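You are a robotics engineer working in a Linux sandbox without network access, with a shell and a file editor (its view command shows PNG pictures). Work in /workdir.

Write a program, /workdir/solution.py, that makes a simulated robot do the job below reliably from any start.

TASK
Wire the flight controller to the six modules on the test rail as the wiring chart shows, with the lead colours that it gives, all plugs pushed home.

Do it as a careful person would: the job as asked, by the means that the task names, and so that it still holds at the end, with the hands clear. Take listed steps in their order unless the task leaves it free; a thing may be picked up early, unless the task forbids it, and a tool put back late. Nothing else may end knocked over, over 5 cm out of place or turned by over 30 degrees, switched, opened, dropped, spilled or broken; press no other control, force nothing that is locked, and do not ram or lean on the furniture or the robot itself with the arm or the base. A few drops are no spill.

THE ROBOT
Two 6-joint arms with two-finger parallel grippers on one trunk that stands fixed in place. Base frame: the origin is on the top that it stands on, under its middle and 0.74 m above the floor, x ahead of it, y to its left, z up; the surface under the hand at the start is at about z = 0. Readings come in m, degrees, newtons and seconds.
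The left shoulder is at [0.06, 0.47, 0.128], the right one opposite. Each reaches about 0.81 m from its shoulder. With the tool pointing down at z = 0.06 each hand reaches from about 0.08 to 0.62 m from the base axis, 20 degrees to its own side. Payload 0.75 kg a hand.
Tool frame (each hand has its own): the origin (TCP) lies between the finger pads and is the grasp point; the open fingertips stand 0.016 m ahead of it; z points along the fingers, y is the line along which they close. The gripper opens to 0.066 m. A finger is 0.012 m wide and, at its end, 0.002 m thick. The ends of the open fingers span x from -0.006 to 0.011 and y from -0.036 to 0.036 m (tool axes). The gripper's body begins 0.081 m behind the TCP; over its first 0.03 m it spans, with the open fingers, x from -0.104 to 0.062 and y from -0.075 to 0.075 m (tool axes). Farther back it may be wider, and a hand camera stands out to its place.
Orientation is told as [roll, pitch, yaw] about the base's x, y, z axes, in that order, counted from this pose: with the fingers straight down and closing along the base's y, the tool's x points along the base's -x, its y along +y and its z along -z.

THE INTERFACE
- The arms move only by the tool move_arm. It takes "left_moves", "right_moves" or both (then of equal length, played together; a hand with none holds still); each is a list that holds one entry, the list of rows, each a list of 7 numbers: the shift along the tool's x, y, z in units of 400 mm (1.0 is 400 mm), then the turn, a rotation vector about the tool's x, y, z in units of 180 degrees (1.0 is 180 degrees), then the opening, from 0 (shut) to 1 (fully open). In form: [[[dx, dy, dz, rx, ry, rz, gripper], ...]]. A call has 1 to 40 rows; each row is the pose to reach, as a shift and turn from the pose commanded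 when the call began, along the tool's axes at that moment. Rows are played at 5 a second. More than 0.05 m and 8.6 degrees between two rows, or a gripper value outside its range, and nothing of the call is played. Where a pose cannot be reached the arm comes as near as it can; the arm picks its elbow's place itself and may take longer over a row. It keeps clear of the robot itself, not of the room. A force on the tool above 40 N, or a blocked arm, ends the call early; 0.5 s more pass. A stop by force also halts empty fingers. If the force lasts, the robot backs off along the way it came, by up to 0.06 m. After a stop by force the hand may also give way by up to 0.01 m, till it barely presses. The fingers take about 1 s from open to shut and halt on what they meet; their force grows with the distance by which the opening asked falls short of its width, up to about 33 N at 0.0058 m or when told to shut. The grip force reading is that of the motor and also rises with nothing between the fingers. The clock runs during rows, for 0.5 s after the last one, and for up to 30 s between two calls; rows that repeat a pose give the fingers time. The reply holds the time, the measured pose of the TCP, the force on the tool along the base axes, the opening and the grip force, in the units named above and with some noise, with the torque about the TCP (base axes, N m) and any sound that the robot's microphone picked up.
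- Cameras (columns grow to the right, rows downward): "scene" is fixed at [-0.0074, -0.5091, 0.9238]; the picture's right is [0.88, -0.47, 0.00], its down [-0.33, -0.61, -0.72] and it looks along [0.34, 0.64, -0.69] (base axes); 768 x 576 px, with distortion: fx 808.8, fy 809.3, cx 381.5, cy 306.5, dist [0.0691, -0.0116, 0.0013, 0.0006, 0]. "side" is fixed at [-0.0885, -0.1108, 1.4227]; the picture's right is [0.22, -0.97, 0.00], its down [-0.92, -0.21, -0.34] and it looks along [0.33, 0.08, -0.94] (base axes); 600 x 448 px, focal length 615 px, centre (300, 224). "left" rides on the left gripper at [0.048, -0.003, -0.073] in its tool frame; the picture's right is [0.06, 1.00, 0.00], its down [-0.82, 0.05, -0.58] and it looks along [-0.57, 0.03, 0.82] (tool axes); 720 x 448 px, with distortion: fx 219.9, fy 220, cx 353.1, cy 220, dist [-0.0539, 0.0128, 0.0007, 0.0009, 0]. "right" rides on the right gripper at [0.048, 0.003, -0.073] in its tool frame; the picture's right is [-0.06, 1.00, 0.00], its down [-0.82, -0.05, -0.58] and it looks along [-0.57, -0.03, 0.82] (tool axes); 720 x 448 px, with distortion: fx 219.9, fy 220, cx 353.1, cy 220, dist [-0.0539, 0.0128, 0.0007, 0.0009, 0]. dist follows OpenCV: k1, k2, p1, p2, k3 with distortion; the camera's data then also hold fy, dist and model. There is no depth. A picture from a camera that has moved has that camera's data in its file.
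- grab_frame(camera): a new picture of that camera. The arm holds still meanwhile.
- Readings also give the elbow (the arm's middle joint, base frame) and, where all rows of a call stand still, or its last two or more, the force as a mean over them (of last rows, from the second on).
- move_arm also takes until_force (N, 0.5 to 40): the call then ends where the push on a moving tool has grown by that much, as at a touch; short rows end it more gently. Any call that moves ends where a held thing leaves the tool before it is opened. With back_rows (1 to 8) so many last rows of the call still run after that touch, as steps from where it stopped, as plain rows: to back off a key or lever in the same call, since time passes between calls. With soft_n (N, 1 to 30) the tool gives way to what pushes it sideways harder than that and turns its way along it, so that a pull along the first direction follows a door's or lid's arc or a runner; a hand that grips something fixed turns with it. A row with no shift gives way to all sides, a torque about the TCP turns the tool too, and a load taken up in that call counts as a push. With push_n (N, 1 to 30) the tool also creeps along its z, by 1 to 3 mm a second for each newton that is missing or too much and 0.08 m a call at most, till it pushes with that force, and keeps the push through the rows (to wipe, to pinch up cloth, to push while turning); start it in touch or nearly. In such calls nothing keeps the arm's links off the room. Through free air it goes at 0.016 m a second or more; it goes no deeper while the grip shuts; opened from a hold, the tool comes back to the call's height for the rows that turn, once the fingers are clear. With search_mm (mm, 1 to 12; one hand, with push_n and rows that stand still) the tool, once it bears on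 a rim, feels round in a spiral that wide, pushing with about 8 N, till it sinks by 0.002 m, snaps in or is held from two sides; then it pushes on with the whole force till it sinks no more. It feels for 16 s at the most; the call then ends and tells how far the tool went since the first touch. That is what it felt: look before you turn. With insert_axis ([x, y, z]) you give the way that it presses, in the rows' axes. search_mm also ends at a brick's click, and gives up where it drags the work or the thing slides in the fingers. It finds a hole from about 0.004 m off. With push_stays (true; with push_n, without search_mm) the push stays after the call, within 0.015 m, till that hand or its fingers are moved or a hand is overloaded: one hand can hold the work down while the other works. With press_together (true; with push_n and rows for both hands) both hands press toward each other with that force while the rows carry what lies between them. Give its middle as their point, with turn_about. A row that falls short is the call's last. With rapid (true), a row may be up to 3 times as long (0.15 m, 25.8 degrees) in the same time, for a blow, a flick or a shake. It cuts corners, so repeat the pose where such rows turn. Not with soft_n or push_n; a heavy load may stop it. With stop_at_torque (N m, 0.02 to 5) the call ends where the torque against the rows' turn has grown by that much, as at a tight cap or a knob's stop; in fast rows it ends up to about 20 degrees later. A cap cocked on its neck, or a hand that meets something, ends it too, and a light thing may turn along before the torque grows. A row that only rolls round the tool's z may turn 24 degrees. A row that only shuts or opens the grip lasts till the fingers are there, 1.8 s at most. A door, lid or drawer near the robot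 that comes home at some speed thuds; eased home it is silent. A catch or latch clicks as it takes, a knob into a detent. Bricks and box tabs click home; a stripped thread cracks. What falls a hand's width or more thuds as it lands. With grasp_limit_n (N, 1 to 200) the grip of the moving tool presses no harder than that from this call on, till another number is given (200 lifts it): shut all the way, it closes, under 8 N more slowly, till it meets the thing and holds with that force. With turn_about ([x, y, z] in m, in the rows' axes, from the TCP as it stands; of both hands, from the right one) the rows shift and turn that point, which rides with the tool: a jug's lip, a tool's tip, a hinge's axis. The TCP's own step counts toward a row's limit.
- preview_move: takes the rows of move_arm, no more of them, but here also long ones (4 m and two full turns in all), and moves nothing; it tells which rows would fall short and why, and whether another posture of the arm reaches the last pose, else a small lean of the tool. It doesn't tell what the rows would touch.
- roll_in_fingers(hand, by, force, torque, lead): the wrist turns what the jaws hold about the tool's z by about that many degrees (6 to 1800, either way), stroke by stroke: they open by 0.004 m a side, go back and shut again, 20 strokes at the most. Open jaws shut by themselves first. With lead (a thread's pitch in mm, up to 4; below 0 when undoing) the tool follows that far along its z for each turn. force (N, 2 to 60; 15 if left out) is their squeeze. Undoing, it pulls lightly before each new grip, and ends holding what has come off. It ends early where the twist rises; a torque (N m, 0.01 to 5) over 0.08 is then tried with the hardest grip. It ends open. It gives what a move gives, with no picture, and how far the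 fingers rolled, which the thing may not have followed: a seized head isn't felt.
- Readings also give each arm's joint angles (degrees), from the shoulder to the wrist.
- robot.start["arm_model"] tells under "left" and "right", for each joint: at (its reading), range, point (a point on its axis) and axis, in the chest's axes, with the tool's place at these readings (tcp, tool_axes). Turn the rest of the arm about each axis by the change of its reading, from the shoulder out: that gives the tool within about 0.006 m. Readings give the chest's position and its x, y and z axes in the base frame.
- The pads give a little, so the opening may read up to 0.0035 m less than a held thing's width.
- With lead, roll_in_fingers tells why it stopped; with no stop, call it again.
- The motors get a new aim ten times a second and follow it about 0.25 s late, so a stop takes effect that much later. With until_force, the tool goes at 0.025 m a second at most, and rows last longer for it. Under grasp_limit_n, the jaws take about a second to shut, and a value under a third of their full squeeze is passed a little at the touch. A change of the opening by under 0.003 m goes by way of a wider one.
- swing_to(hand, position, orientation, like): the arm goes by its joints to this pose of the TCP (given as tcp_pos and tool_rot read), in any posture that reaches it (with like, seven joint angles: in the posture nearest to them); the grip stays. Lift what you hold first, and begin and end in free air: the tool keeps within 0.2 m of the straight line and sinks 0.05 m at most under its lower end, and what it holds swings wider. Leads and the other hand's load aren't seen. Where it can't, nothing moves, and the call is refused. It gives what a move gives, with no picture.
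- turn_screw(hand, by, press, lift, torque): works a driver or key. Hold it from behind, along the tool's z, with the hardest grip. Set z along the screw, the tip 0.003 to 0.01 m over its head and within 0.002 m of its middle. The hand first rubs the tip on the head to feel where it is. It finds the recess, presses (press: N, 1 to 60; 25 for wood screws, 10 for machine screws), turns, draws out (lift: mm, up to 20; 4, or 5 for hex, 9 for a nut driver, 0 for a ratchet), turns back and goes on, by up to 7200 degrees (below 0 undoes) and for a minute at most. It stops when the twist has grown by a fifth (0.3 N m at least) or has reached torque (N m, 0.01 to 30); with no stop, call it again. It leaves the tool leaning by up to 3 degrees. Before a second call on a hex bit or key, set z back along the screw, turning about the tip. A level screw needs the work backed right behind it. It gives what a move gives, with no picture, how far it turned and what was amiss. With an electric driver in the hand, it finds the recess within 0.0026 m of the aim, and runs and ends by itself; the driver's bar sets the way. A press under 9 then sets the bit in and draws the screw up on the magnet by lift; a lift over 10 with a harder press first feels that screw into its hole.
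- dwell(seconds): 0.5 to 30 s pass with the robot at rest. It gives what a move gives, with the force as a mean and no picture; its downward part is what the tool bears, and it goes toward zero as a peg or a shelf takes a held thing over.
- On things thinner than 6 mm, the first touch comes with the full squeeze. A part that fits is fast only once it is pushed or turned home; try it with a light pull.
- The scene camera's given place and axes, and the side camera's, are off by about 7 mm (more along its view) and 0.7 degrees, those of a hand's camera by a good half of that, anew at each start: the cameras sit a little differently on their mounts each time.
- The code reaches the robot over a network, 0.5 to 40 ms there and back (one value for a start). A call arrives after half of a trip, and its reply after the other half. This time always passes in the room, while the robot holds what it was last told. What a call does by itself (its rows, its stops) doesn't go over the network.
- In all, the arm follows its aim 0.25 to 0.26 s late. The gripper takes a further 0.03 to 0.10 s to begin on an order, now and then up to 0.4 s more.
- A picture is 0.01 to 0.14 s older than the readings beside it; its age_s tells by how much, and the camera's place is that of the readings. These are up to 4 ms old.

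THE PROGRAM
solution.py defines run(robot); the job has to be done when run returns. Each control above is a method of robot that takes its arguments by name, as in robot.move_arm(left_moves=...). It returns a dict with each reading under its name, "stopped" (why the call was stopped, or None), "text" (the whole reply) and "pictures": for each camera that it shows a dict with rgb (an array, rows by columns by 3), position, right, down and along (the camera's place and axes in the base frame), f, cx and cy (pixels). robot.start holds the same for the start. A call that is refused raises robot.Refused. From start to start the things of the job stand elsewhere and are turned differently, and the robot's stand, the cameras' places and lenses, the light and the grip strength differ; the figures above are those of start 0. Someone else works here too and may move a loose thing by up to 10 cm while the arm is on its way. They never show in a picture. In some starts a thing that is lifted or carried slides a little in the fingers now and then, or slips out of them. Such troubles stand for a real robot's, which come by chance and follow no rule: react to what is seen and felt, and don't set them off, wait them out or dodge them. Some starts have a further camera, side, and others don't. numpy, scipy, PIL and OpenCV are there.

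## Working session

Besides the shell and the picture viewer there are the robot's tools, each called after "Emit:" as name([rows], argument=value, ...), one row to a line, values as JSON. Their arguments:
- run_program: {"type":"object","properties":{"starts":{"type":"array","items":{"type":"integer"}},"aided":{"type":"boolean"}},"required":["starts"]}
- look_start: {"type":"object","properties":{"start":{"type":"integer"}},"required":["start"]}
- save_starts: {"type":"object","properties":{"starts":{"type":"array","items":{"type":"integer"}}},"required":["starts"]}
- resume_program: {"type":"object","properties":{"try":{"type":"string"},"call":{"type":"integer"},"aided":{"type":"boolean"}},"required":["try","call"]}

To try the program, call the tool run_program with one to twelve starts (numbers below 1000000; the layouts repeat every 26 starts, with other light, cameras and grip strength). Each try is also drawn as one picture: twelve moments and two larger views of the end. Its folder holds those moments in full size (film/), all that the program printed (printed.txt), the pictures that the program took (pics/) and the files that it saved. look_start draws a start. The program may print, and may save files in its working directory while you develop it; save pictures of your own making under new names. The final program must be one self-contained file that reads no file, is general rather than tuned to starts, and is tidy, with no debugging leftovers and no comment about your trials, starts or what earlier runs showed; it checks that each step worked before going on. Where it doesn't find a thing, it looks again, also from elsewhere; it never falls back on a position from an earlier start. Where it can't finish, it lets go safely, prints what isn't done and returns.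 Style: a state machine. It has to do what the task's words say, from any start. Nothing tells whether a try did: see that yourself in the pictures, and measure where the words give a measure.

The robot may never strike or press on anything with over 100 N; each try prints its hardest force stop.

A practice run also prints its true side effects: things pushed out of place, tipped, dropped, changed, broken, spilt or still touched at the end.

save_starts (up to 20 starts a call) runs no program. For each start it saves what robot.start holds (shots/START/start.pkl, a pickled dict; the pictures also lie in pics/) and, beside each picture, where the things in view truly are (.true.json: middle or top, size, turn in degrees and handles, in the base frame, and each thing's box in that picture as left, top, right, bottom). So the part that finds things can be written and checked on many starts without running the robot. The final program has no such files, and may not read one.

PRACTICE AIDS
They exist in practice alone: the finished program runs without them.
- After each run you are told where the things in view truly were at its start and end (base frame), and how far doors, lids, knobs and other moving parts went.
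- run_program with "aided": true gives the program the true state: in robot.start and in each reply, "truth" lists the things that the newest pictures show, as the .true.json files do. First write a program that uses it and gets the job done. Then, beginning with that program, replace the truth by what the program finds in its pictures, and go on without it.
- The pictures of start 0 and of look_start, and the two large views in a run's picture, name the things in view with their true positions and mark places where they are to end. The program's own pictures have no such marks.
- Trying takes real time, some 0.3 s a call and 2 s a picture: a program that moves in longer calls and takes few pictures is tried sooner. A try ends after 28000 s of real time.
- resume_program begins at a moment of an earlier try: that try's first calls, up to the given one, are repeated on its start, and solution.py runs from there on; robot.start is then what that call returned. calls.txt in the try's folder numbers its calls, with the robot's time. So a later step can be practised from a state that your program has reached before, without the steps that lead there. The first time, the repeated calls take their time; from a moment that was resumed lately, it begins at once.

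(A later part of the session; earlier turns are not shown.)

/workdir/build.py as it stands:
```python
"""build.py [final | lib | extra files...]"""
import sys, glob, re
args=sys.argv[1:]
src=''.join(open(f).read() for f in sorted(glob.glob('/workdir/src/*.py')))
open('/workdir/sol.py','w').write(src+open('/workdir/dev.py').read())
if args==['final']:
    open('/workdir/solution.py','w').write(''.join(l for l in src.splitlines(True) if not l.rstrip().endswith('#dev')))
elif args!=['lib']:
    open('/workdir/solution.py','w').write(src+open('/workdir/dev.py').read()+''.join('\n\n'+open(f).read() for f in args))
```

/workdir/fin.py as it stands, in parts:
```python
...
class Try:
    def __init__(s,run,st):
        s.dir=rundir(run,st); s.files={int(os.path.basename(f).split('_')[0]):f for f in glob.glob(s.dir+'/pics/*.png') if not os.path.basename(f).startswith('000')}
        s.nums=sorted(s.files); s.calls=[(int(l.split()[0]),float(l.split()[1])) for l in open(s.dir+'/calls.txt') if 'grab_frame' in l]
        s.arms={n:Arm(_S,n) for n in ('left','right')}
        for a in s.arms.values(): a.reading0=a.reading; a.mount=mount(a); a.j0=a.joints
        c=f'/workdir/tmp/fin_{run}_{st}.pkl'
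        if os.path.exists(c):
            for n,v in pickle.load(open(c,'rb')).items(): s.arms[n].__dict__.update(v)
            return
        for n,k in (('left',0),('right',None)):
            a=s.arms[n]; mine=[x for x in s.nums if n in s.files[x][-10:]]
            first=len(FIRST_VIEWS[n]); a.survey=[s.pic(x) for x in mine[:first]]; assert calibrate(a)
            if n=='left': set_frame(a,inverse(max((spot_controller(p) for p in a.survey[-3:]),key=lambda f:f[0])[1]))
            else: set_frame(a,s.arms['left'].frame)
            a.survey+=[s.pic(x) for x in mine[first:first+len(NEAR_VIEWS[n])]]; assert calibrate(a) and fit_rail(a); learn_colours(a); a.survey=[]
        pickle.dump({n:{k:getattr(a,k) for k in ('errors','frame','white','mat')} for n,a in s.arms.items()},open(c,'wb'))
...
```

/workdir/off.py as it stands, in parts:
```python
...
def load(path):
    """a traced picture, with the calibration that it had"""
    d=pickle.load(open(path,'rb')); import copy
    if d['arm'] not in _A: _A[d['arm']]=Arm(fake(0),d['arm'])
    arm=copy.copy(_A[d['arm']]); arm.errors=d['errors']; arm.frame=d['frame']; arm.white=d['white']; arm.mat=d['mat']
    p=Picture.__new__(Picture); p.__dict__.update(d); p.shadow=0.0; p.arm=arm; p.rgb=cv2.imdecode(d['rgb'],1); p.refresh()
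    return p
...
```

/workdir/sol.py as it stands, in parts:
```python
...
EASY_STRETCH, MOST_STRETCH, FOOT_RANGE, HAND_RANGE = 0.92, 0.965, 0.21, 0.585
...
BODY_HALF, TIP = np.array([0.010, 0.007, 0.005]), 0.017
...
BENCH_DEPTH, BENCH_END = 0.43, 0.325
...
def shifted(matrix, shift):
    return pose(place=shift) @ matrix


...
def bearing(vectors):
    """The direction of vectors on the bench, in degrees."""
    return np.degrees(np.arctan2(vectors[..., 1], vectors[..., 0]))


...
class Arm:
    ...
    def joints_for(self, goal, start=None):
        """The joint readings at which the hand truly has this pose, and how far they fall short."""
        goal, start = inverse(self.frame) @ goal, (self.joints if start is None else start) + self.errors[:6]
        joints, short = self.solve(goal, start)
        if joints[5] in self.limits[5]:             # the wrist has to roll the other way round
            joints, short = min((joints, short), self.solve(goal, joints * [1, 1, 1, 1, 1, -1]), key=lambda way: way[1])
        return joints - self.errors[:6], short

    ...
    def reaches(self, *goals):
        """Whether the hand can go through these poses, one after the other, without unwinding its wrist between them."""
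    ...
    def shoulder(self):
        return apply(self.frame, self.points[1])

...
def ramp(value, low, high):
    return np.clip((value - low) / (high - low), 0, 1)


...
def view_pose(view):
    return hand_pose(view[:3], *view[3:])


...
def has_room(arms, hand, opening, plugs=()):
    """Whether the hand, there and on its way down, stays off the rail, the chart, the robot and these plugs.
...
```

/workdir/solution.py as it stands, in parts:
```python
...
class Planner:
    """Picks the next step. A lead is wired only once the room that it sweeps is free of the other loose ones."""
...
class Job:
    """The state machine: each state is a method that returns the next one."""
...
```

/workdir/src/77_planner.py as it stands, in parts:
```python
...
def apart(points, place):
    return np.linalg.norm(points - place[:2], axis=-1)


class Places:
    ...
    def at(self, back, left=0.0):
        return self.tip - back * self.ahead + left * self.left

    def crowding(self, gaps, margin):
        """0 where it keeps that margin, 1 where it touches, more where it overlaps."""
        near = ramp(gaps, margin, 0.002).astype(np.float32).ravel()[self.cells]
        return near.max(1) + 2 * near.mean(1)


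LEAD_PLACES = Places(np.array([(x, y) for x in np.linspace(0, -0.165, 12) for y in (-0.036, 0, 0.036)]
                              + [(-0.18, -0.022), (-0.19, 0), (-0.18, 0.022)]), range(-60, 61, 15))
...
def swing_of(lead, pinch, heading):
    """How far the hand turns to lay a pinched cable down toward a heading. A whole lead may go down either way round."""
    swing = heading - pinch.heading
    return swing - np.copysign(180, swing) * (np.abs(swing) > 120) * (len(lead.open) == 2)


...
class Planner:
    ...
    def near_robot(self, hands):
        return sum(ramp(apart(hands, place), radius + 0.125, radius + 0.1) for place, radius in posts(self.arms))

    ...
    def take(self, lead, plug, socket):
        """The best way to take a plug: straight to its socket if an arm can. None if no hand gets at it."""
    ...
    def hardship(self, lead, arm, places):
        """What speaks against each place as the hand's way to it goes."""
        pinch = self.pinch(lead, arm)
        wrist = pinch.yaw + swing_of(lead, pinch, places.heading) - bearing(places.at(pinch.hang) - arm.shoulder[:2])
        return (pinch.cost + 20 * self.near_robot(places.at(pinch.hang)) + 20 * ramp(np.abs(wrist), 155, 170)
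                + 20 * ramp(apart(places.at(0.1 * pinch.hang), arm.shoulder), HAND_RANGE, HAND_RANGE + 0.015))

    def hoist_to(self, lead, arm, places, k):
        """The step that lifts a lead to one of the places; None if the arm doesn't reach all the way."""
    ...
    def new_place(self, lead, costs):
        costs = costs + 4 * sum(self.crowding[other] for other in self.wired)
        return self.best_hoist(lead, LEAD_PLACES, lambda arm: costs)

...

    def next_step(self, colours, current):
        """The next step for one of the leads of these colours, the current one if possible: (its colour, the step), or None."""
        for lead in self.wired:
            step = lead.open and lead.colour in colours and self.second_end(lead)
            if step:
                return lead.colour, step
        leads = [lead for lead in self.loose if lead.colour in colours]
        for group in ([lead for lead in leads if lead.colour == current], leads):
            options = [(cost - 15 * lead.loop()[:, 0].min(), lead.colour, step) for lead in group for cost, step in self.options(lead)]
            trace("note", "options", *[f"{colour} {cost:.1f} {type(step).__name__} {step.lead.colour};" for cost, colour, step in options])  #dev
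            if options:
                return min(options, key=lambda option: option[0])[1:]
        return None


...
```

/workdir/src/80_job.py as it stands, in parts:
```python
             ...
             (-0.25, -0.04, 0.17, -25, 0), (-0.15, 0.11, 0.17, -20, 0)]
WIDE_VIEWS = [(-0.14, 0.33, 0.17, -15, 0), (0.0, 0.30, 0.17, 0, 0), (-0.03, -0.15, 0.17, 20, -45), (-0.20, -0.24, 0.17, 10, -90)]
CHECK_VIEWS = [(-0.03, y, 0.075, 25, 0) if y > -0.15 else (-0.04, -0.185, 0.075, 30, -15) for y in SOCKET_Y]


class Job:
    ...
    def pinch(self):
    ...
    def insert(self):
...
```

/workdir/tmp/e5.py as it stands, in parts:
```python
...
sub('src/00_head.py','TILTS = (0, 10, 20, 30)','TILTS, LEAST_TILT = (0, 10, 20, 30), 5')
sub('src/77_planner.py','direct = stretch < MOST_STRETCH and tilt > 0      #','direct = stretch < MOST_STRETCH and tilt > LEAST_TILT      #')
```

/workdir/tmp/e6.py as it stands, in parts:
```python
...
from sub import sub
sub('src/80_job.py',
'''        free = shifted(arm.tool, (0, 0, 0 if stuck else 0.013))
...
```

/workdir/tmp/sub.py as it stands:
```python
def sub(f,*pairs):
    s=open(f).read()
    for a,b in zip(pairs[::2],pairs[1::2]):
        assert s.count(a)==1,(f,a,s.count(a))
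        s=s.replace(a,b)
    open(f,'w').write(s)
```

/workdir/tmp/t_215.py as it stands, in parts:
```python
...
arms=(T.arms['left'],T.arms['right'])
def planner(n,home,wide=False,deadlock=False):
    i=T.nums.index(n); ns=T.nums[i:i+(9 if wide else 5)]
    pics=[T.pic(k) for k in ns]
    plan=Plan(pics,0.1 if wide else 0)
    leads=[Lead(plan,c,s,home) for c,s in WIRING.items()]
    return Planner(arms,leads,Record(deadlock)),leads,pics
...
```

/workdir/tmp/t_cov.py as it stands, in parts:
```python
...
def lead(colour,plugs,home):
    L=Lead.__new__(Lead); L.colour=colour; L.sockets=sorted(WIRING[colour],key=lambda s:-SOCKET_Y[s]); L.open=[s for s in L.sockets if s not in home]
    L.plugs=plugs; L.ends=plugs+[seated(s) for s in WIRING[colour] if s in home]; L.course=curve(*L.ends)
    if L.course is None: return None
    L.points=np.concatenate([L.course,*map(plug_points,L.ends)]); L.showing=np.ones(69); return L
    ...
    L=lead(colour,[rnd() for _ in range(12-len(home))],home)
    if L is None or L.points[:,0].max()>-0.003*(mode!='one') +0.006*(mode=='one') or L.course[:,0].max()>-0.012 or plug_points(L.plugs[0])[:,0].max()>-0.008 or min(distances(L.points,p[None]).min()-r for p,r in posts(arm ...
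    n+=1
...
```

```bash
cd /workdir && cp -r src tmp/src_before_033 && cat > tmp/e1.py <<'EOF'
import sys; sys.path.insert(0,'/workdir/tmp')
from sub import sub
sub('src/77_planner.py',
'''        pinch = self.pinch(lead, arm)
        wrist = pinch.yaw + swing_of(lead, pinch, places.heading) - bearing(places.at(pinch.hang) - arm.shoulder[:2])
        return (pinch.cost + 20 * self.near_robot(places.at(pinch.hang)) + 20 * ramp(np.abs(wrist), 155, 170)
                + 20 * ramp(apart(places.at(0.1 * pinch.hang), arm.shoulder), HAND_RANGE, HAND_RANGE + 0.015))
''',
'''        pinch = self.pinch(lead, arm)
        hands = places.at(pinch.hang)
        wrist = pinch.yaw + swing_of(lead, pinch, places.heading) - bearing(hands - arm.shoulder[:2])
        return pinch.cost + 20 * (self.near_robot(hands) + ramp(np.abs(wrist), 155, 170) + ramp(-hands[:, 0] - BENCH_DEPTH, 0.005, 0.025)
                                  + ramp(apart(places.at(0.1 * pinch.hang), arm.shoulder), HAND_RANGE, HAND_RANGE + 0.015))
''',
'''        costs = costs + 4 * sum(self.crowding[other] for other in self.wired)
''',
'''        costs = costs + 4 * sum(self.crowding[other] for other in self.wired) + 2 * self.near_robot(LEAD_PLACES.at(TIP))
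''',
'''    def next_step(self, colours, current):
''',
'''    def last_resort(self, leads):
        """Where a hand gets at one plug of a lead alone, that one goes first and draws the rest out into the open."""
        takes = (self.take(lead, plug, socket) for lead in leads
                 for plug, socket in zip(sorted(lead.plugs, key=lambda plug: -plug[1, 3]), lead.open))
        return next(((take.lead.colour, take) for take in takes if take), None)

    def next_step(self, colours, current):
''',
'''                return min(options, key=lambda option: option[0])[1:]
        return None
''',
'''                return min(options, key=lambda option: option[0])[1:]
        return self.last_resort(leads) if self.record.deadlock else None
''')
sub('src/80_job.py',
'''WIDE_VIEWS = [(-0.14, 0.33, 0.17, -15, 0), (0.0, 0.30, 0.17, 0, 0), (-0.03, -0.15, 0.17, 20, -45), (-0.20, -0.24, 0.17, 10, -90)]
''',
'''WIDE_VIEWS = [(-0.14, 0.33, 0.17, -15, 0), (0.0, 0.30, 0.17, 0, 0), (-0.03, -0.15, 0.17, 20, -45),
              (-0.33, 0.02, 0.17, -25, 0), (-0.20, -0.24, 0.17, 10, -90)]
''')
EOF
python3 tmp/e1.py && python3 build.py lib && sed -i 's/(9 if wide else 5)/(9 if wide else 5)/' tmp/t_215.py && ./py tmp/t_215.py 2>&1 | grep -v "^plugs\|^course\|^over\|^left\|^right" | cut -c1-420
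cat > tmp/t_w.py <<'EOF'
from fin import *
T=Try(32,215); a=T.arms['left']; f0=a.frame
for dx in (0,0.05):
    a.frame=shifted(f0,(dx,0,0)); a.joints=a.j0
    for v in WIDE_VIEWS:
        h=view_pose(v); j,s=a.joints_for(h); a.joints=j
        print(dx,v,a.reaches(h),np.degrees(j).round(),has_room((a,T.arms['right']),h,0.066))
EOF
./py tmp/t_w.py
```

```text
shoulder [-0.41847838  0.28094933  0.12798234] [-0.41176081 -0.66145581  0.12799362] [-0.47481339 -0.1897035   0.00067057]
options blue 4.1 Hoist orange; blue 7.3 Hoist blue;
blue Hoist orange left [-0.37513456  0.07486544] 45 Pinch(cost=np.float64(0.3125), place=array([-0.2724066 ,  0.14223472]), tilt=0, yaw=np.float64(-22.51052501880629), heading=np.float64(67.48947498119372), hang=0.23, tips=array([-0.14925424,  0.12591805]))
orange 2 58 ['[-323.6  100.3    4.8] [ 0.9  1.9 17.7]', '[-293.9  189.4    5.2] [ 0.6  0.  24.7]']
takes None
pinch [None, None]
options
options
('orange', Take(lead=<sol.Lead object at 0x7f21a2148f50>, arm=<sol.Arm object at 0x7f21879d01a0>, plug=array([[ 0.95222075, -0.30327195,  0.03607995, -0.32364912],
       [ 0.30362699,  0.95277952, -0.0046736 ,  0.10029242],
       [-0.03295887,  0.01540515,  0.99933798,  0.00478133],
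       [ 0.        ,  0.        ,  0.        ,  1.        ]]), socket=10, tilt=10, direct=np.False_))
orange 2 58 ['[-323.6  100.3    4.8] [ 0.9  1.9 17.7]', '[-293.9  189.4    5.2] [ 0.6  0.  24.7]']
takes None
pinch [None, None]
options
options
('orange', Take(lead=<sol.Lead object at 0x7f2187f2dde0>, arm=<sol.Arm object at 0x7f21879d01a0>, plug=array([[ 0.95222075, -0.30327195,  0.03607995, -0.32364912],
       [ 0.30362699,  0.95277952, -0.0046736 ,  0.10029242],
       [-0.03295887,  0.01540515,  0.99933798,  0.00478133],
       [ 0.        ,  0.        ,  0.        ,  1.        ]]), socket=10, tilt=10, direct=np.False_))
0 (-0.14, 0.33, 0.17, -15, 0) True [ -8.  -4. 107.  -4.  94.  -8.] True
0 (0.0, 0.3, 0.17, 0, 0) True [-2. 12. 86. -2. 84. -3.] True
0 (-0.03, -0.15, 0.17, 20, -45) True [49. 33. 56. -3. 74.  4.] True
0 (-0.33, 0.02, 0.17, -25, 0) True [ 57.  -7. 113.  19.  90.  53.] True
0 (-0.2, -0.24, 0.17, 10, -90) True [ 66.  39.  42.   2.  91. -24.] True
0.05 (-0.14, 0.33, 0.17, -15, 0) True [ -9. -13. 116.  -5.  93. -10.] True
0.05 (0.0, 0.3, 0.17, 0, 0) True [-2.  3. 98. -2. 81. -3.] True
0.05 (-0.03, -0.15, 0.17, 20, -45) True [53. 25. 69. -5. 69.  9.] True
0.05 (-0.33, 0.02, 0.17, -25, 0) True [ 65. -11. 118.  21.  87.  61.] True
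0.05 (-0.2, -0.24, 0.17, 10, -90) True [ 71.  33.  53.   1.  87. -19.] True
```

```bash
cd /workdir && (timeout 500 ./py tmp/t_cov.py both 240 0 2>&1 | tail -12); ls *.py tmp/*.py | tr '\n' ' '
```

```text
[[-175.0, 175.0], [-104.0, 70.0], [2.0, 178.0], [-175.0, 175.0], [-105.0, 126.0], [-175.0, 175.0]]
Counter({'Hoist': 230, 'Take': 10}) 62
ba.py build.py dev.py fin.py geo.py kin.py lib0.py mont.py off.py sfm.py sol.py solution.py sv.py t1.py t2.py t3.py t4.py t5.py t6.py t7.py tl.py tmp/dims.py tmp/e1.py tmp/e2.py tmp/e3.py tmp/e4.py tmp/e5.py tmp/e6.py tmp/e7.py tmp/e8.py tmp/lib_e.py tmp/sub.py tmp/t2.py tmp/t_215.py tmp/t_al.py tmp/t_cab.py tmp/t_chart.py tmp/t_cov.py tmp/t_g.py tmp/t_h.py tmp/t_h2.py tmp/t_h3.py tmp/t_held.py tmp/t_ins.py tmp/t_j.py tmp/t_l.py tmp/t_l2.py tmp/t_leads.py tmp/t_m.py tmp/t_pin.py tmp/t_plan.py tmp/t_rail.py tmp/t_rail2.py tmp/t_reach.py tmp/t_s.py tmp/t_t.py tmp/t_v.py tmp/t_views.py tmp/t_w.py tmp/v1.py tmp/v2.py tmp/x1.py tmp/x2.py tmp/x3.py tmp/x_sync.py 
```

```bash
cd /workdir && cat > tmp/r215.py <<'EOF'
def run(robot):
    job = Job(robot)
    c = pickle.load(open('/workdir/tmp/fin_32_215.pkl','rb'))
    for arm in job.arms: arm.__dict__.update(c[arm.name])
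    job.wiring = dict(white=(0,9),yellow=(1,7),red=(2,11),green=(3,8),blue=(4,6),orange=(5,10)); job.home = set(range(12)) - {5,10}; job.arm = job.left
    job.run(job.scan)
EOF
echo "WIDE_VIEWS.pop(3)" > tmp/nowide.py
python3 build.py tmp/r215.py && tail -8 solution.py
sed -e 's/^def rnd().*/def rnd(): return pose(euler(0,0,rng.uniform(-180,180)),(rng.uniform(-0.50+dx,-0.2),rng.uniform(-0.33,0.33),0.005))/' -e 's/L.points\[:,0\].min()<-0.43/L.points[:,0].min()<-0.53+dx/' tmp/t_cov.py > tmp/t_cov2.py; (timeout 500 ./py tmp/t_cov2.py both 240 0 2>&1 | tail -32)
```

```text
def run(robot):
    job = Job(robot)
    c = pickle.load(open('/workdir/tmp/fin_32_215.pkl','rb'))
    for arm in job.arms: arm.__dict__.update(c[arm.name])
    job.wiring = dict(white=(0,9),yellow=(1,7),red=(2,11),green=(3,8),blue=(4,6),orange=(5,10)); job.home = set(range(12)) - {5,10}; job.arm = job.left
    job.run(job.scan)
[[-175.0, 175.0], [-104.0, 70.0], [2.0, 178.0], [-175.0, 175.0], [-105.0, 126.0], [-175.0, 175.0]]
white [0, 9] ['[-295.2  189.     5. ] [ 0.   0.  19.2]', '[-308.3  215.9    5. ] [ 0.   0.  15.2]'] pinch [False, False]
Counter({'Hoist': 232, 'Take': 6, 'deadlock': 1, 'none': 1, 'Take-relay': 1}) 68
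```

Emit:
resume_program(try="032_start215", call=611, aided=false)

```text
start 215: the program ran to its end; ended at 1749 s after 613 calls; force stops 0; side effects: none; picture: runs/033_start215/film.png
truly, at the start (base frame, m): blue signal lead middle [0.315, 0.255, 0.002]; blue signal plug middle [0.418, 0.267, 0.005], turned -96.0 degrees; blue signal plug middle [0.413, 0.223, 0.005], turned -96.0 degrees; yellow signal lead middle [0.331, -0.032, 0.004]; yellow signal plug middle [0.433, -0.05, 0.005], turned -113.0 degrees; yellow signal plug middle [0.416, -0.092, 0.005], turned -111.0 degrees; green signal lead middle [0.311, 0.426, 0.002]; green signal plug middle [0.405, 0.471, 0.005], turned -76.0 degrees; green signal plug middle [0.415, 0.428, 0.005], turned -76.0 degrees; white signal lead middle [0.343, -0.013, 0.004]; white signal plug middle [0.429, 0.049, 0.005], turned -67.0 degrees; white signal plug middle [0.443, 0.006, 0.005], turned -65.0 degrees; orange signal lead middle [0.244, 0.345, 0.002]; orange signal plug middle [0.346, 0.327, 0.005], turned -111.0 degrees; orange signal plug middle [0.333, 0.297, 0.005], turned -105.0 degrees; red signal lead middle [0.333, 0.13, 0.002]
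truly, at the end (base frame, m): blue signal lead middle [0.401, 0.293, 0.01]; blue signal plug middle [0.462, 0.437, 0.022], turned -90.0 degrees; blue signal plug middle [0.461, 0.149, 0.023], turned -92.0 degrees; yellow signal lead middle [0.367, 0.31, 0.009]; yellow signal plug middle [0.462, 0.382, 0.022], turned -90.0 degrees; yellow signal plug middle [0.462, 0.235, 0.022], turned -90.0 degrees; green signal lead middle [0.367, 0.251, 0.012]; green signal plug middle [0.462, 0.327, 0.023], turned -90.0 degrees; green signal plug middle [0.462, 0.177, 0.022], turned -90.0 degrees; white signal lead middle [0.41, 0.182, 0.017]; white signal plug middle [0.462, 0.264, 0.022], turned -90.0 degrees; white signal plug middle [0.462, 0.057, 0.022], turned -90.0 degrees; orange signal lead middle [0.365, 0.055, 0.012]; orange signal plug middle [0.462, 0.119, 0.022], turned -90.0 degrees; orange signal plug middle [0.462, 0.002, 0.022], turned -90.0 degrees; red signal lead middle [0.388, 0.079, 0.011]
blue lead: a plug is no longer home
yellow lead: a plug is no longer home
green lead: a plug is no longer home
white lead: a plug is no longer home
yellow lead: a plug is no longer home
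red lead: a plug is no longer home
green lead: a plug is no longer home
white lead: a plug is no longer home
All six leads are wired.
```

```bash
cd /workdir; grep -v " mv \| pic " runs/033_start215/log.txt | grep -v "^# plugs\|^# course\|^# over\|^# beside\|^# held\|^# tip\|^# touch" | cut -c1-200 | head -150
```

```text
== scan call 0 t 984 mem [113, 113]
# seated [0.01 0.01 0.01 0.   0.01 0.77 0.21 0.   0.87 0.07] [False, False]
# verify blue 6 6 0.0 0.0
# verify yellow 7 7 0.0 0.0
# verify green 8 7 0.0 0.0
# verify white 0 8 0.3 0.03
# verify yellow 1 8 0.0 0.0
# verify red 2 7 0.0 0.0
# verify green 3 7 0.0 -0.0
# verify white 9 5 0.3 -0.0
# step red: take red 2 l 20  [[-177, -129], [-10, 14]]
== inspect call 28 t 1032 mem [315, 173]
# near [-176.8 -129.7    4.2] [-3.8 -1.4 65.8] 0.97; [-177.  -130.     3.9] [62.1  1.4 66. ] 0.94;
# close [-176.7 -129.7    4.2] [-4.1 -0.8 65.9] 0.96
== grasp call 32 t 1040 mem [315, 174]
== lift call 39 t 1047 mem [315, 174]
== carry call 42 t 1056 mem [315, 174]
== align call 45 t 1067 mem [315, 174]
== insert call 50 t 1079 mem [315, 174]
# in 2 left 20 [ 7.9 -0.8 -0.7] True
== scan call 55 t 1093 mem [315, 174]
# seated [0.86 0.77 0.83] [False, False]
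# step blue: take blue 6 l 20  [[-31, 237], [-10, 245]]
== inspect call 66 t 1114 mem [315, 234]
# near [-32.1 235.3   6.4] [-0.3  1.8 34.5] 0.97; [-32.5 234.8   6.1] [61.   3.4 33.3] 0.91;
# close [-32.3 235.3   6.7] [-0.1  2.6 34.5] 0.97
== grasp call 70 t 1124 mem [315, 234]
== lift call 77 t 1132 mem [315, 234]
== carry call 80 t 1142 mem [315, 234]
== align call 83 t 1152 mem [315, 234]
== insert call 88 t 1160 mem [315, 234]
# in 6 left 20 [ 1.1 -0.4  2. ] False
== withdraw call 90 t 1164 mem [315, 234]
== align call 92 t 1168 mem [315, 234]
== insert call 97 t 1180 mem [315, 234]
# in 6 left 20 [ 8.6 -0.  -2.4] True
== scan call 102 t 1193 mem [315, 234]
# seated [0.87 0.78 0.85 0.9 ] [False, False]
# options
# options white 6.2 Hoist white; yellow 10.9 Hoist green; yellow 4.2 Hoist yellow; green 4.7 Hoist yellow; green 5.9 Hoist green;
# step yellow: lift yellow l yaw -62 to 30 [[-410, 6], [-304, 92], [-137, 188]]
== pinch call 113 t 1215 mem [315, 235]
# aside 0.0015 0.99
== hoist call 121 t 1234 mem [315, 235]
== scan call 126 t 1266 mem [315, 235]
# seated [0.87 0.76 0.85 0.9 ] [False, False]
# options yellow 8.6 Take yellow; yellow 5.2 Hoist yellow;
# step yellow: lift yellow l yaw -33 to 30 [[-296, 83], [-321, 82], [-137, 188]]
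== pinch call 137 t 1290 mem [315, 225]
# aside 0.0005 0.97
# felt 4 2.1
== hoist call 148 t 1311 mem [315, 225]
== scan call 153 t 1332 mem [315, 225]
# seated [0.87 0.76 0.85 0.89] [False, False]
# options yellow 8.6 Take yellow; yellow 6.2 Hoist yellow;
# step yellow: lift yellow l yaw -48 to 30 [[-320, 80], [-317, 84], [-137, 188]]
== pinch call 164 t 1353 mem [315, 234]
# aside 0.0 0.98
# felt 4 0.9
# felt 8 2.0
== hoist call 178 t 1379 mem [315, 234]
== scan call 183 t 1402 mem [315, 234]
# seated [0.85 0.76 0.87 0.88] [False, False]
# options yellow 8.6 Take yellow; yellow 7.2 Hoist yellow;
# step yellow: lift yellow l yaw -44 to 30 [[-313, 80], [-325, 79], [-137, 188]]
== pinch call 194 t 1428 mem [315, 235]
# aside -0.0005 0.98
== hoist call 202 t 1444 mem [315, 235]
== scan call 207 t 1478 mem [315, 235]
# seated [0.86 0.77 0.85 0.9 ] [False, False]
# options yellow 8.6 Take yellow;
# step yellow: take yellow 7 l 20  [[-183, 189], [-10, 190]]
== inspect call 218 t 1501 mem [315, 226]
# near [-183.7  188.4    5.6] [ 0.3  0.6 26.8] 0.97; [-184.2  189.1    4.3] [78.4  4.7 28.7] 0.83;
# close [-183.8  188.4    5.6] [ 0.6  0.6 26.9] 0.97
== grasp call 222 t 1513 mem [315, 226]
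== lift call 227 t 1519 mem [315, 226]
== carry call 230 t 1529 mem [315, 226]
== align call 233 t 1539 mem [315, 226]
== insert call 238 t 1547 mem [315, 226]
# in 7 left 20 [ 6.8 -0.4  0.1] True
== scan call 243 t 1559 mem [315, 226]
# seated [0.9  0.87 0.77 0.86 0.89] [False, False]
# step yellow: take yellow 1 l 20  [[-147, 84], [-10, 44]]
== inspect call 254 t 1579 mem [315, 235]
# near [-146.4   84.6    4.8] [  0.5  -0.  -47.2] 0.98; [-146.    84.2    3.5] [ 62.6   1.1 -47. ] 0.94;
# close [-146.5   84.5    4.7] [ -0.2   0.4 -47.2] 0.98
== grasp call 258 t 1589 mem [315, 235]
== lift call 265 t 1597 mem [315, 235]
== carry call 268 t 1609 mem [315, 235]
== align call 271 t 1621 mem [315, 235]
== insert call 276 t 1632 mem [315, 235]
# in 1 left 20 [ 6.3 -0.1  0.8] True
== scan call 281 t 1644 mem [315, 235]
# seated [0.84 0.9  0.87 0.76 0.87 0.9 ] [False, False]
# options
# options white 3.8 Hoist white; green 2.6 Take green;
# step green: take green 8 l 20  [[-203, -4], [-10, 135]]
== inspect call 292 t 1668 mem [315, 226]
# near [-202.4   -4.     4.6] [  0.6  -0.5 -27. ] 0.98; [-203.6   -4.8    4. ] [ 82.    3.9 -32.3] 0.84;
# close [-202.9   -3.6    5.7] [  0.2   0.6 -26.9] 0.98
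== grasp call 296 t 1678 mem [315, 226]
== lift call 302 t 1682 mem [315, 226]
== carry call 305 t 1690 mem [315, 226]
== align call 308 t 1704 mem [315, 226]
== insert call 313 t 1716 mem [315, 226]
# in 8 left 20 [ 8.3 -0.2  0.6] True
== scan call 318 t 1731 mem [315, 226]
# seated [0.84 0.89 0.87 0.77 0.91 0.85 0.89] [False, False]
# step green: take green 3 l 20  [[-230, -56], [-10, -14]]
== inspect call 329 t 1757 mem [315, 228]
# near [-229.7  -56.3    5.1] [  2.4  -0.5 -99.3] 0.98; [-229.9  -55.9    4.4] [ 116.7    2.4 -100.2] 0.93;
# close [-229.7  -56.6    4.7] [  1.3  -0.7 -99.4] 0.98
== grasp call 333 t 1769 mem [315, 228]
== lift call 339 t 1777 mem [315, 228]
== carry call 342 t 1788 mem [315, 228]
== align call 345 t 1810 mem [315, 228]
== insert call 356 t 1848 mem [315, 228]
# in 3 left 20 [ 6.5 -0.5  0. ] True
== scan call 361 t 1871 mem [315, 228]
# seated [0.83 0.89 0.86 0.78 0.78 0.9  0.84 0.89] [False, False]
# options
# options white 3.5 Hoist white;
# step white: lift white l yaw -128 to 0 [[-160, -95], [-354, -50], [-162, -50]]
== pinch call 372 t 1894 mem [315, 229]
# aside 0.0005 1.0
== hoist call 380 t 1916 mem [315, 229]
== scan call 385 t 1947 mem [315, 229]
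# seated [0.8  0.9  0.84 0.76 0.78 0.91 0.88 0.9 ] [False, False]
# options white 2.3 Take white;
# step white: take white 9 l 20  [[-181, -84], [-10, -135]]
== inspect call 396 t 1963 mem [315, 234]
# near [-182.2  -84.6    5.9] [0.5 0.9 1.3] 1.00; [-182.3  -84.5    7.6] [86.7 -4.2  1.2] 0.63;
# close [-182.2  -84.5    5.7] [-0.   1.   1.2] 0.99
== grasp call 400 t 1969 mem [315, 234]
== lift call 406 t 1974 mem [315, 234]
== carry call 409 t 1980 mem [315, 234]
== align call 412 t 1987 mem [315, 234]
== insert call 417 t 1993 mem [315, 234]
# in 9 left 20 [ 6.3 -0.3  1.2] True
== scan call 422 t 2003 mem [315, 234]
# seated [0.92 0.83 0.89 0.84 0.75 0.77 0.9  0.84 0.9 ] [False, False]
# step white: take white 0 l 20  [[-195, -14], [-10, 73]]
== inspect call 433 t 2019 mem [315, 234]
# near [-194.7  -14.9    4.9] [ -0.   -0.4 151. ] 0.95; [-193.7  -15.2    5.2] [109.4   4.  150. ] 0.88;
# close [-194.6  -14.9    4.9] [ -0.2  -0.3 151. ] 0.95
== grasp call 437 t 2030 mem [315, 234]
== lift call 444 t 2036 mem [315, 234]
== carry call 447 t 2045 mem [315, 234]
== align call 450 t 2069 mem [315, 234]
```

View /workdir/runs/033_start215/film.png

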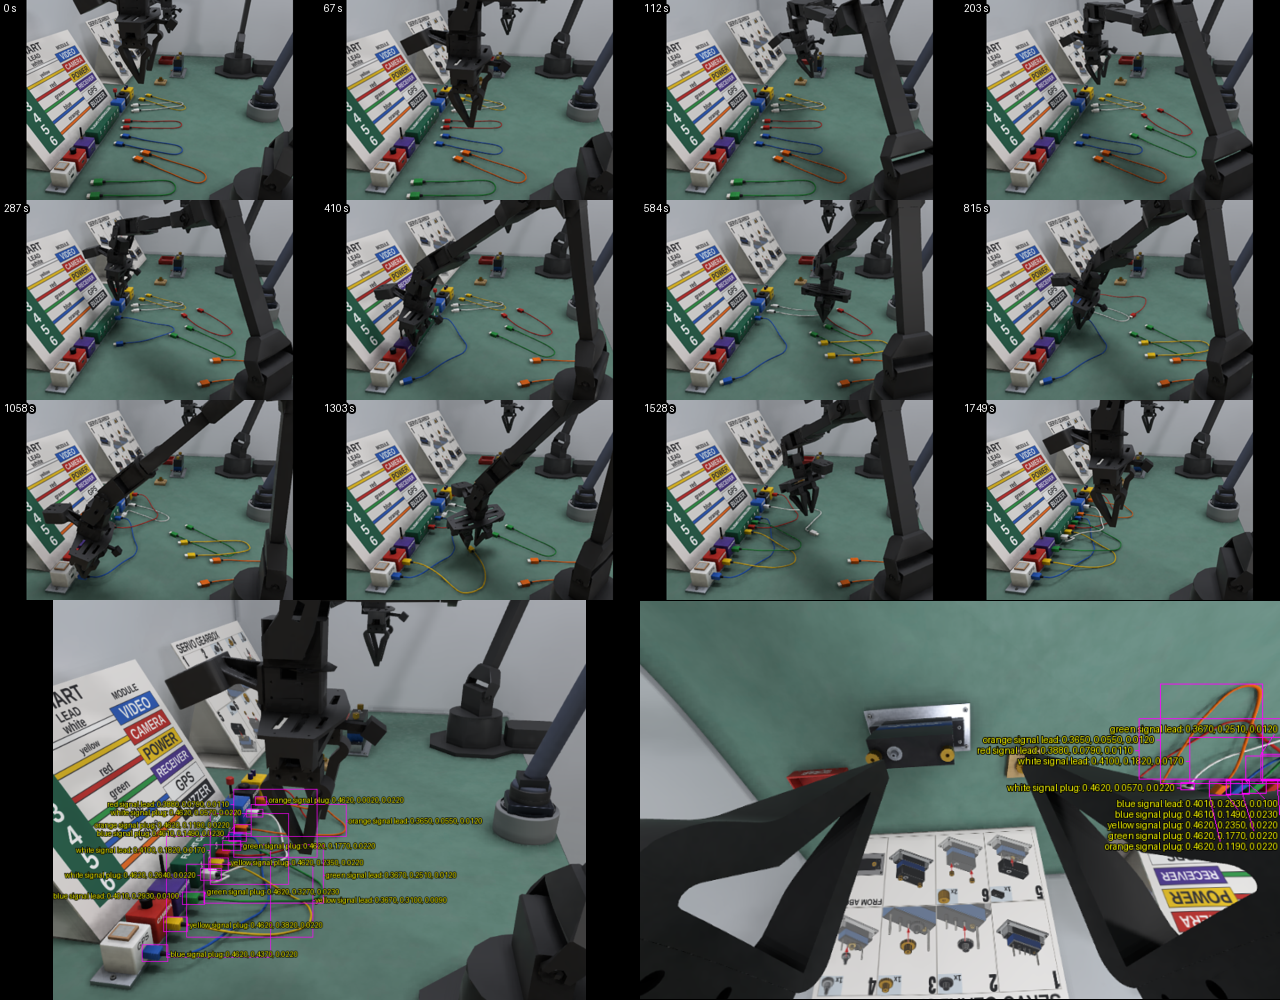

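```bash
cd /workdir && grep -v " mv \| pic " runs/033_start215/log.txt | grep -v "^# course\|^# over\|^# beside\|^# held\|^# tip\|^# touch" | grep -v "^# plugs [wyrgb]" | cut -c1-200 | awk '/== align call 450/{f=1} f' | head -70; cat sv.py | head -30
```

```text
== align call 450 t 2069 mem [315, 234]
== insert call 461 t 2101 mem [315, 234]
# in 0 left 20 [ 7.  -0.7  0.5] True
== scan call 466 t 2124 mem [315, 234]
# seated [0.82 0.92 0.82 0.91 0.86 0.75 0.78 0.9  0.86 0.9 ] [False, False]
# plugs orange [-299.2  195.9    5.1] [ 0.4  0.6 27.1] 0.90; [-318.9  105.2    5.4] [ 0.5  1.6 15. ] 0.92;
# options
# options
# step none []
# plugs orange [-299.2  195.9    5.1] [ 0.4  0.6 27.1] 0.90; [-318.9  105.2    5.4] [ 0.5  1.6 15. ] 0.92;
# options
# options orange 4.1 Hoist orange;
# step orange: lift orange l yaw -22 to -15 [[-449, 89], [-385, -40], [-162, -100]]
== pinch call 487 t 2167 mem [349, 234]
# aside -0.0005 0.97
== hoist call 495 t 2183 mem [349, 234]
== scan call 500 t 2215 mem [349, 234]
# seated [0.79 0.9  0.81 0.9  0.86 0.75 0.77 0.91 0.85 0.89] [False, False]
# plugs orange [-188.7  -81.5    5. ] [  0.6  -0.5 -20.8] 0.92; [-277.3 -115.7    5.1] [ -0.3   0.2 -27.9] 0.83;
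# options orange 2.7 Take orange;
# step orange: take orange 5 l 20  [[-189, -81], [-10, -73]]
== inspect call 511 t 2236 mem [349, 225]
# near [-189.5  -81.3    5.7] [ -0.2   0.8 -20.6] 0.97; [-188.7  -81.6    3.7] [ 60.8   1.8 -20.9] 0.91;
# close [-189.6  -81.3    5.6] [ -0.1   0.7 -20.7] 0.97
== grasp call 515 t 2244 mem [349, 225]
== lift call 522 t 2253 mem [349, 225]
== carry call 525 t 2262 mem [349, 225]
== align call 528 t 2272 mem [349, 225]
== insert call 539 t 2298 mem [349, 225]
# in 5 left 20 [ 6.5 -0.7 -0.1] True
== scan call 544 t 2315 mem [349, 225]
# seated [0.8  0.91 0.82 0.9  0.86 0.77 0.76 0.91 0.87 0.89 0.87] [False, False]
# plugs orange [-260.2 -135.4    4.8] [  -0.4   -0.1 -111.3] 0.94;
# step orange: take orange 10 l 30  [[-260, -135], [-10, -190]]
== inspect call 555 t 2333 mem [349, 225]
# near [-259.4 -136.     4.9] [   0.5   -0.2 -111. ] 0.96; [-259.5 -135.9    4.2] [  63.9    4.5 -111.4] 0.93;
# close [-259.3 -135.5    5.4] [   0.1    0.2 -110.8] 0.97
== grasp call 559 t 2345 mem [349, 225]
== lift call 566 t 2354 mem [349, 225]
== carry call 569 t 2361 mem [349, 225]
== align call 572 t 2376 mem [349, 225]
== insert call 583 t 2397 mem [349, 225]
# in 10 left 30 [ 7.4 -0.7 -0.5] True
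== scan call 588 t 2416 mem [349, 225]
== check call 588 t 2416 mem [349, 225]
# verify blue 6 6 -0.5 0.94
# verify yellow 7 8 -0.2 0.94
# verify green 8 9 -0.2 0.94
# verify white 0 10 -0.3 0.84
# verify yellow 1 10 -0.1 0.93
# verify red 2 9 -0.3 0.94
# verify green 3 10 -0.0 0.89
# verify blue 4 9 0.2 0.92
# verify orange 5 9 -0.1 0.93
# verify white 9 8 -0.3 0.95
# verify orange 10 6 -0.3 0.91
# verify red 11 4 -0.5 0.88
== finish call 611 t 2448 mem [349, 225]
== report call 613 t 2452 mem [349, 225]
# END 17 {'yellow': 4, 'white': 1, 'orange': 1} {}
"""sv.py RUN ST [first last | list]: bird's-eye of scans with the step"""
from off import *
run,st=int(sys.argv[1]),int(sys.argv[2]); d=rundir(run,st)
scans=[c for n,c,t in states(run,st) if n=='scan']
if len(sys.argv)>3:
    scans=[c for c in scans if (int(sys.argv[3].split('-')[0])<=c<=int(sys.argv[3].split('-')[1]) if '-' in sys.argv[3] else str(c) in sys.argv[3].split(','))]
S=0.0019 if len(scans)>6 else 0.0012; steps=sorted(glob.glob(d+'/steps/*.pkl')); ims=[]
allscans=[c for n,c,t in states(run,st) if n=='scan']+[1e9]
for c in scans[:24]:
    nxt=min(x for x in allscans if x>c); mine=[f for f in steps if c<int(f[-8:-4])<nxt]
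    if not mine: continue
    s=pickle.load(open(mine[-1],'rb')); x0,y0=0.03,0.35
    im=np.ascontiguousarray(top(pics_after(run,st,c,5),x0=x0,x1=-0.43,y0=y0,y1=-0.35,s=S))
    px=lambda p: np.round((np.array([x0,y0])-np.asarray(p)[...,:2])[...,::-1]/S*16).astype('i4')
    for col,course,ends in s['leads']:
        for q in course[::3]: cv2.circle(im,px(q).tolist(),10,(0,0,0),-1,cv2.LINE_AA,4)
        for e in ends:
            if e[2,3]<0.018: cv2.polylines(im,[px(apply(e,[(-.012,-.009,0),(.012,-.009,0),(.022,0,0),(.012,.009,0),(-.012,.009,0)]))],True,(255,0,255),1,cv2.LINE_AA,4)
    m=s.get('marks',[])
    if len(m): cv2.circle(im,px(m[0]).tolist(),int(16*0.014/S),(0,255,255),1,cv2.LINE_AA,4); cv2.line(im,px(m[-2]).tolist(),px(m[-1]).tolist(),(0,255,255),1,cv2.LINE_AA,4)
    cv2.putText(im,f"{c} {s['text']}",(3,im.shape[0]-6),0,0.45,(255,255,0),1); ims.append(im)
sheet('a',ims,4 if len(scans)>6 else 2 if len(ims)<5 else 3)
```

```bash
cd /workdir && cat > tmp/r215b.py <<'EOF'
WIDE_VIEWS.pop(3)
_next = Planner.next_step
Planner.next_step = lambda self, colours, current: _next(self, [c for c in colours if c == 'orange'], current)
_scan = Job.scan
def scan(self):
    return self.finish if {5, 10} <= self.home or self.steps > 45 else _scan(self)
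Job.scan = scan
def run(robot):
    job = Job(robot)
    c = pickle.load(open('/workdir/tmp/fin_32_215.pkl','rb'))
    for arm in job.arms: arm.__dict__.update(c[arm.name])
    job.wiring = dict(white=(0,9),yellow=(1,7),red=(2,11),green=(3,8),blue=(4,6),orange=(5,10)); job.home = {4, 11}; job.arm = job.left
    job.run(job.scan)
EOF
python3 build.py tmp/r215b.py && python3 -m py_compile solution.py
```

```text
(no output)
```

Emit:
resume_program(try="032_start215", call=611, aided=false)

```text
start 215: the program ran to its end; ended at 1671 s after 409 calls; force stops 0; side effects: none; picture: runs/034_start215/film.png
truly, at the start (base frame, m): blue signal lead middle [0.315, 0.255, 0.002]; blue signal plug middle [0.418, 0.267, 0.005], turned -96.0 degrees; blue signal plug middle [0.413, 0.223, 0.005], turned -96.0 degrees; yellow signal lead middle [0.331, -0.032, 0.004]; yellow signal plug middle [0.433, -0.05, 0.005], turned -113.0 degrees; yellow signal plug middle [0.416, -0.092, 0.005], turned -111.0 degrees; green signal lead middle [0.311, 0.426, 0.002]; green signal plug middle [0.405, 0.471, 0.005], turned -76.0 degrees; green signal plug middle [0.415, 0.428, 0.005], turned -76.0 degrees; white signal lead middle [0.343, -0.013, 0.004]; white signal plug middle [0.429, 0.049, 0.005], turned -67.0 degrees; white signal plug middle [0.443, 0.006, 0.005], turned -65.0 degrees; orange signal lead middle [0.244, 0.345, 0.002]; orange signal plug middle [0.346, 0.327, 0.005], turned -111.0 degrees; orange signal plug middle [0.333, 0.297, 0.005], turned -105.0 degrees; red signal lead middle [0.333, 0.13, 0.002]
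truly, at the end (base frame, m): blue signal lead middle [0.383, 0.276, 0.007]; blue signal plug middle [0.441, 0.429, 0.005], turned -56.0 degrees; blue signal plug middle [0.461, 0.149, 0.023], turned -92.0 degrees; yellow signal lead middle [0.151, 0.231, 0.004]; yellow signal plug middle [0.274, 0.229, 0.005], turned 96.0 degrees; yellow signal plug middle [0.222, 0.279, 0.005], turned 96.0 degrees; green signal lead middle [0.108, 0.322, 0.002]; green signal plug middle [0.18, 0.414, 0.005], turned -47.0 degrees; green signal plug middle [0.177, 0.37, 0.005], turned -33.0 degrees; white signal lead middle [0.229, 0.371, 0.003]; white signal plug middle [0.24, 0.458, 0.005], turned 44.0 degrees; white signal plug middle [0.298, 0.442, 0.005], turned -26.0 degrees; orange signal lead middle [0.364, 0.06, 0.016]; orange signal plug middle [0.462, 0.119, 0.022], turned -90.0 degrees; orange signal plug middle [0.462, 0.002, 0.022], turned -90.0 degrees; red signal lead middle [0.32, -0.057, 0.007]
Not wired: the white, yellow, red, green, blue lead(s).
```

```bash
cd /workdir; grep -v " mv \| pic " runs/034_start215/log.txt | grep "^# step\|^# options .\|^# in \|SETBACK\|FAULT\|END" | cut -c1-200; ./py sv.py 34 215
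```

```text
# step none []
# step none []
# step orange: take orange 10 l 10 relay [[-324, 103], [-10, -190]]
# options orange 11.6 Hoist orange;
# step orange: lift orange l yaw -95 to -30 [[-326, 30], [-409, -31], [-225, -137]]
# options orange 12.7 Hoist orange;
# step orange: lift orange l yaw -138 to -30 [[-406, -32], [-413, -29], [-225, -137]]
# options orange 13.7 Hoist orange;
# step orange: lift orange l yaw -136 to -30 [[-409, -30], [-417, -26], [-225, -137]]
# options orange 14.7 Hoist orange;
# step orange: lift orange l yaw -128 to -30 [[-418, -30], [-413, -29], [-225, -137]]
# options orange 15.8 Hoist orange;
# step orange: lift orange l yaw -125 to -30 [[-412, -32], [-413, -29], [-225, -137]]
# options orange 16.7 Hoist orange;
# step orange: lift orange l yaw -132 to -30 [[-411, -32], [-413, -29], [-225, -137]]
# options orange 17.7 Hoist orange;
# step orange: lift orange l yaw -131 to -30 [[-412, -28], [-413, -29], [-225, -137]]
# options orange 18.8 Hoist orange;
# step orange: lift orange l yaw -135 to -30 [[-411, -31], [-417, -26], [-225, -137]]
# options orange 10.2 Hoist white;
# step orange: lift white l yaw -124 to 60 [[-162, -97], [-283, 121], [-187, 288]]
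# options orange 7.0 Hoist green;
# step orange: lift green l yaw -73 to 60 [[-369, 39], [-409, 75], [-300, 263]]
# options orange 4.5 Hoist yellow;
# step orange: lift yellow l yaw -125 to 0 [[-316, -125], [-392, 38], [-175, 38]]
# options orange 2.7 Take orange;
# step orange: take orange 5 l 20  [[-264, -63], [-10, -73]]
# in 5 left 20 [ 6.7 -0.8 -0.1] True
# step orange: take orange 10 l 30  [[-248, -142], [-10, -190]]
# in 10 left 30 [ 6.4 -0.9  0.3] True
# END 25 {'orange': 8, 'white': 1, 'green': 1, 'yellow': 1} {}
```

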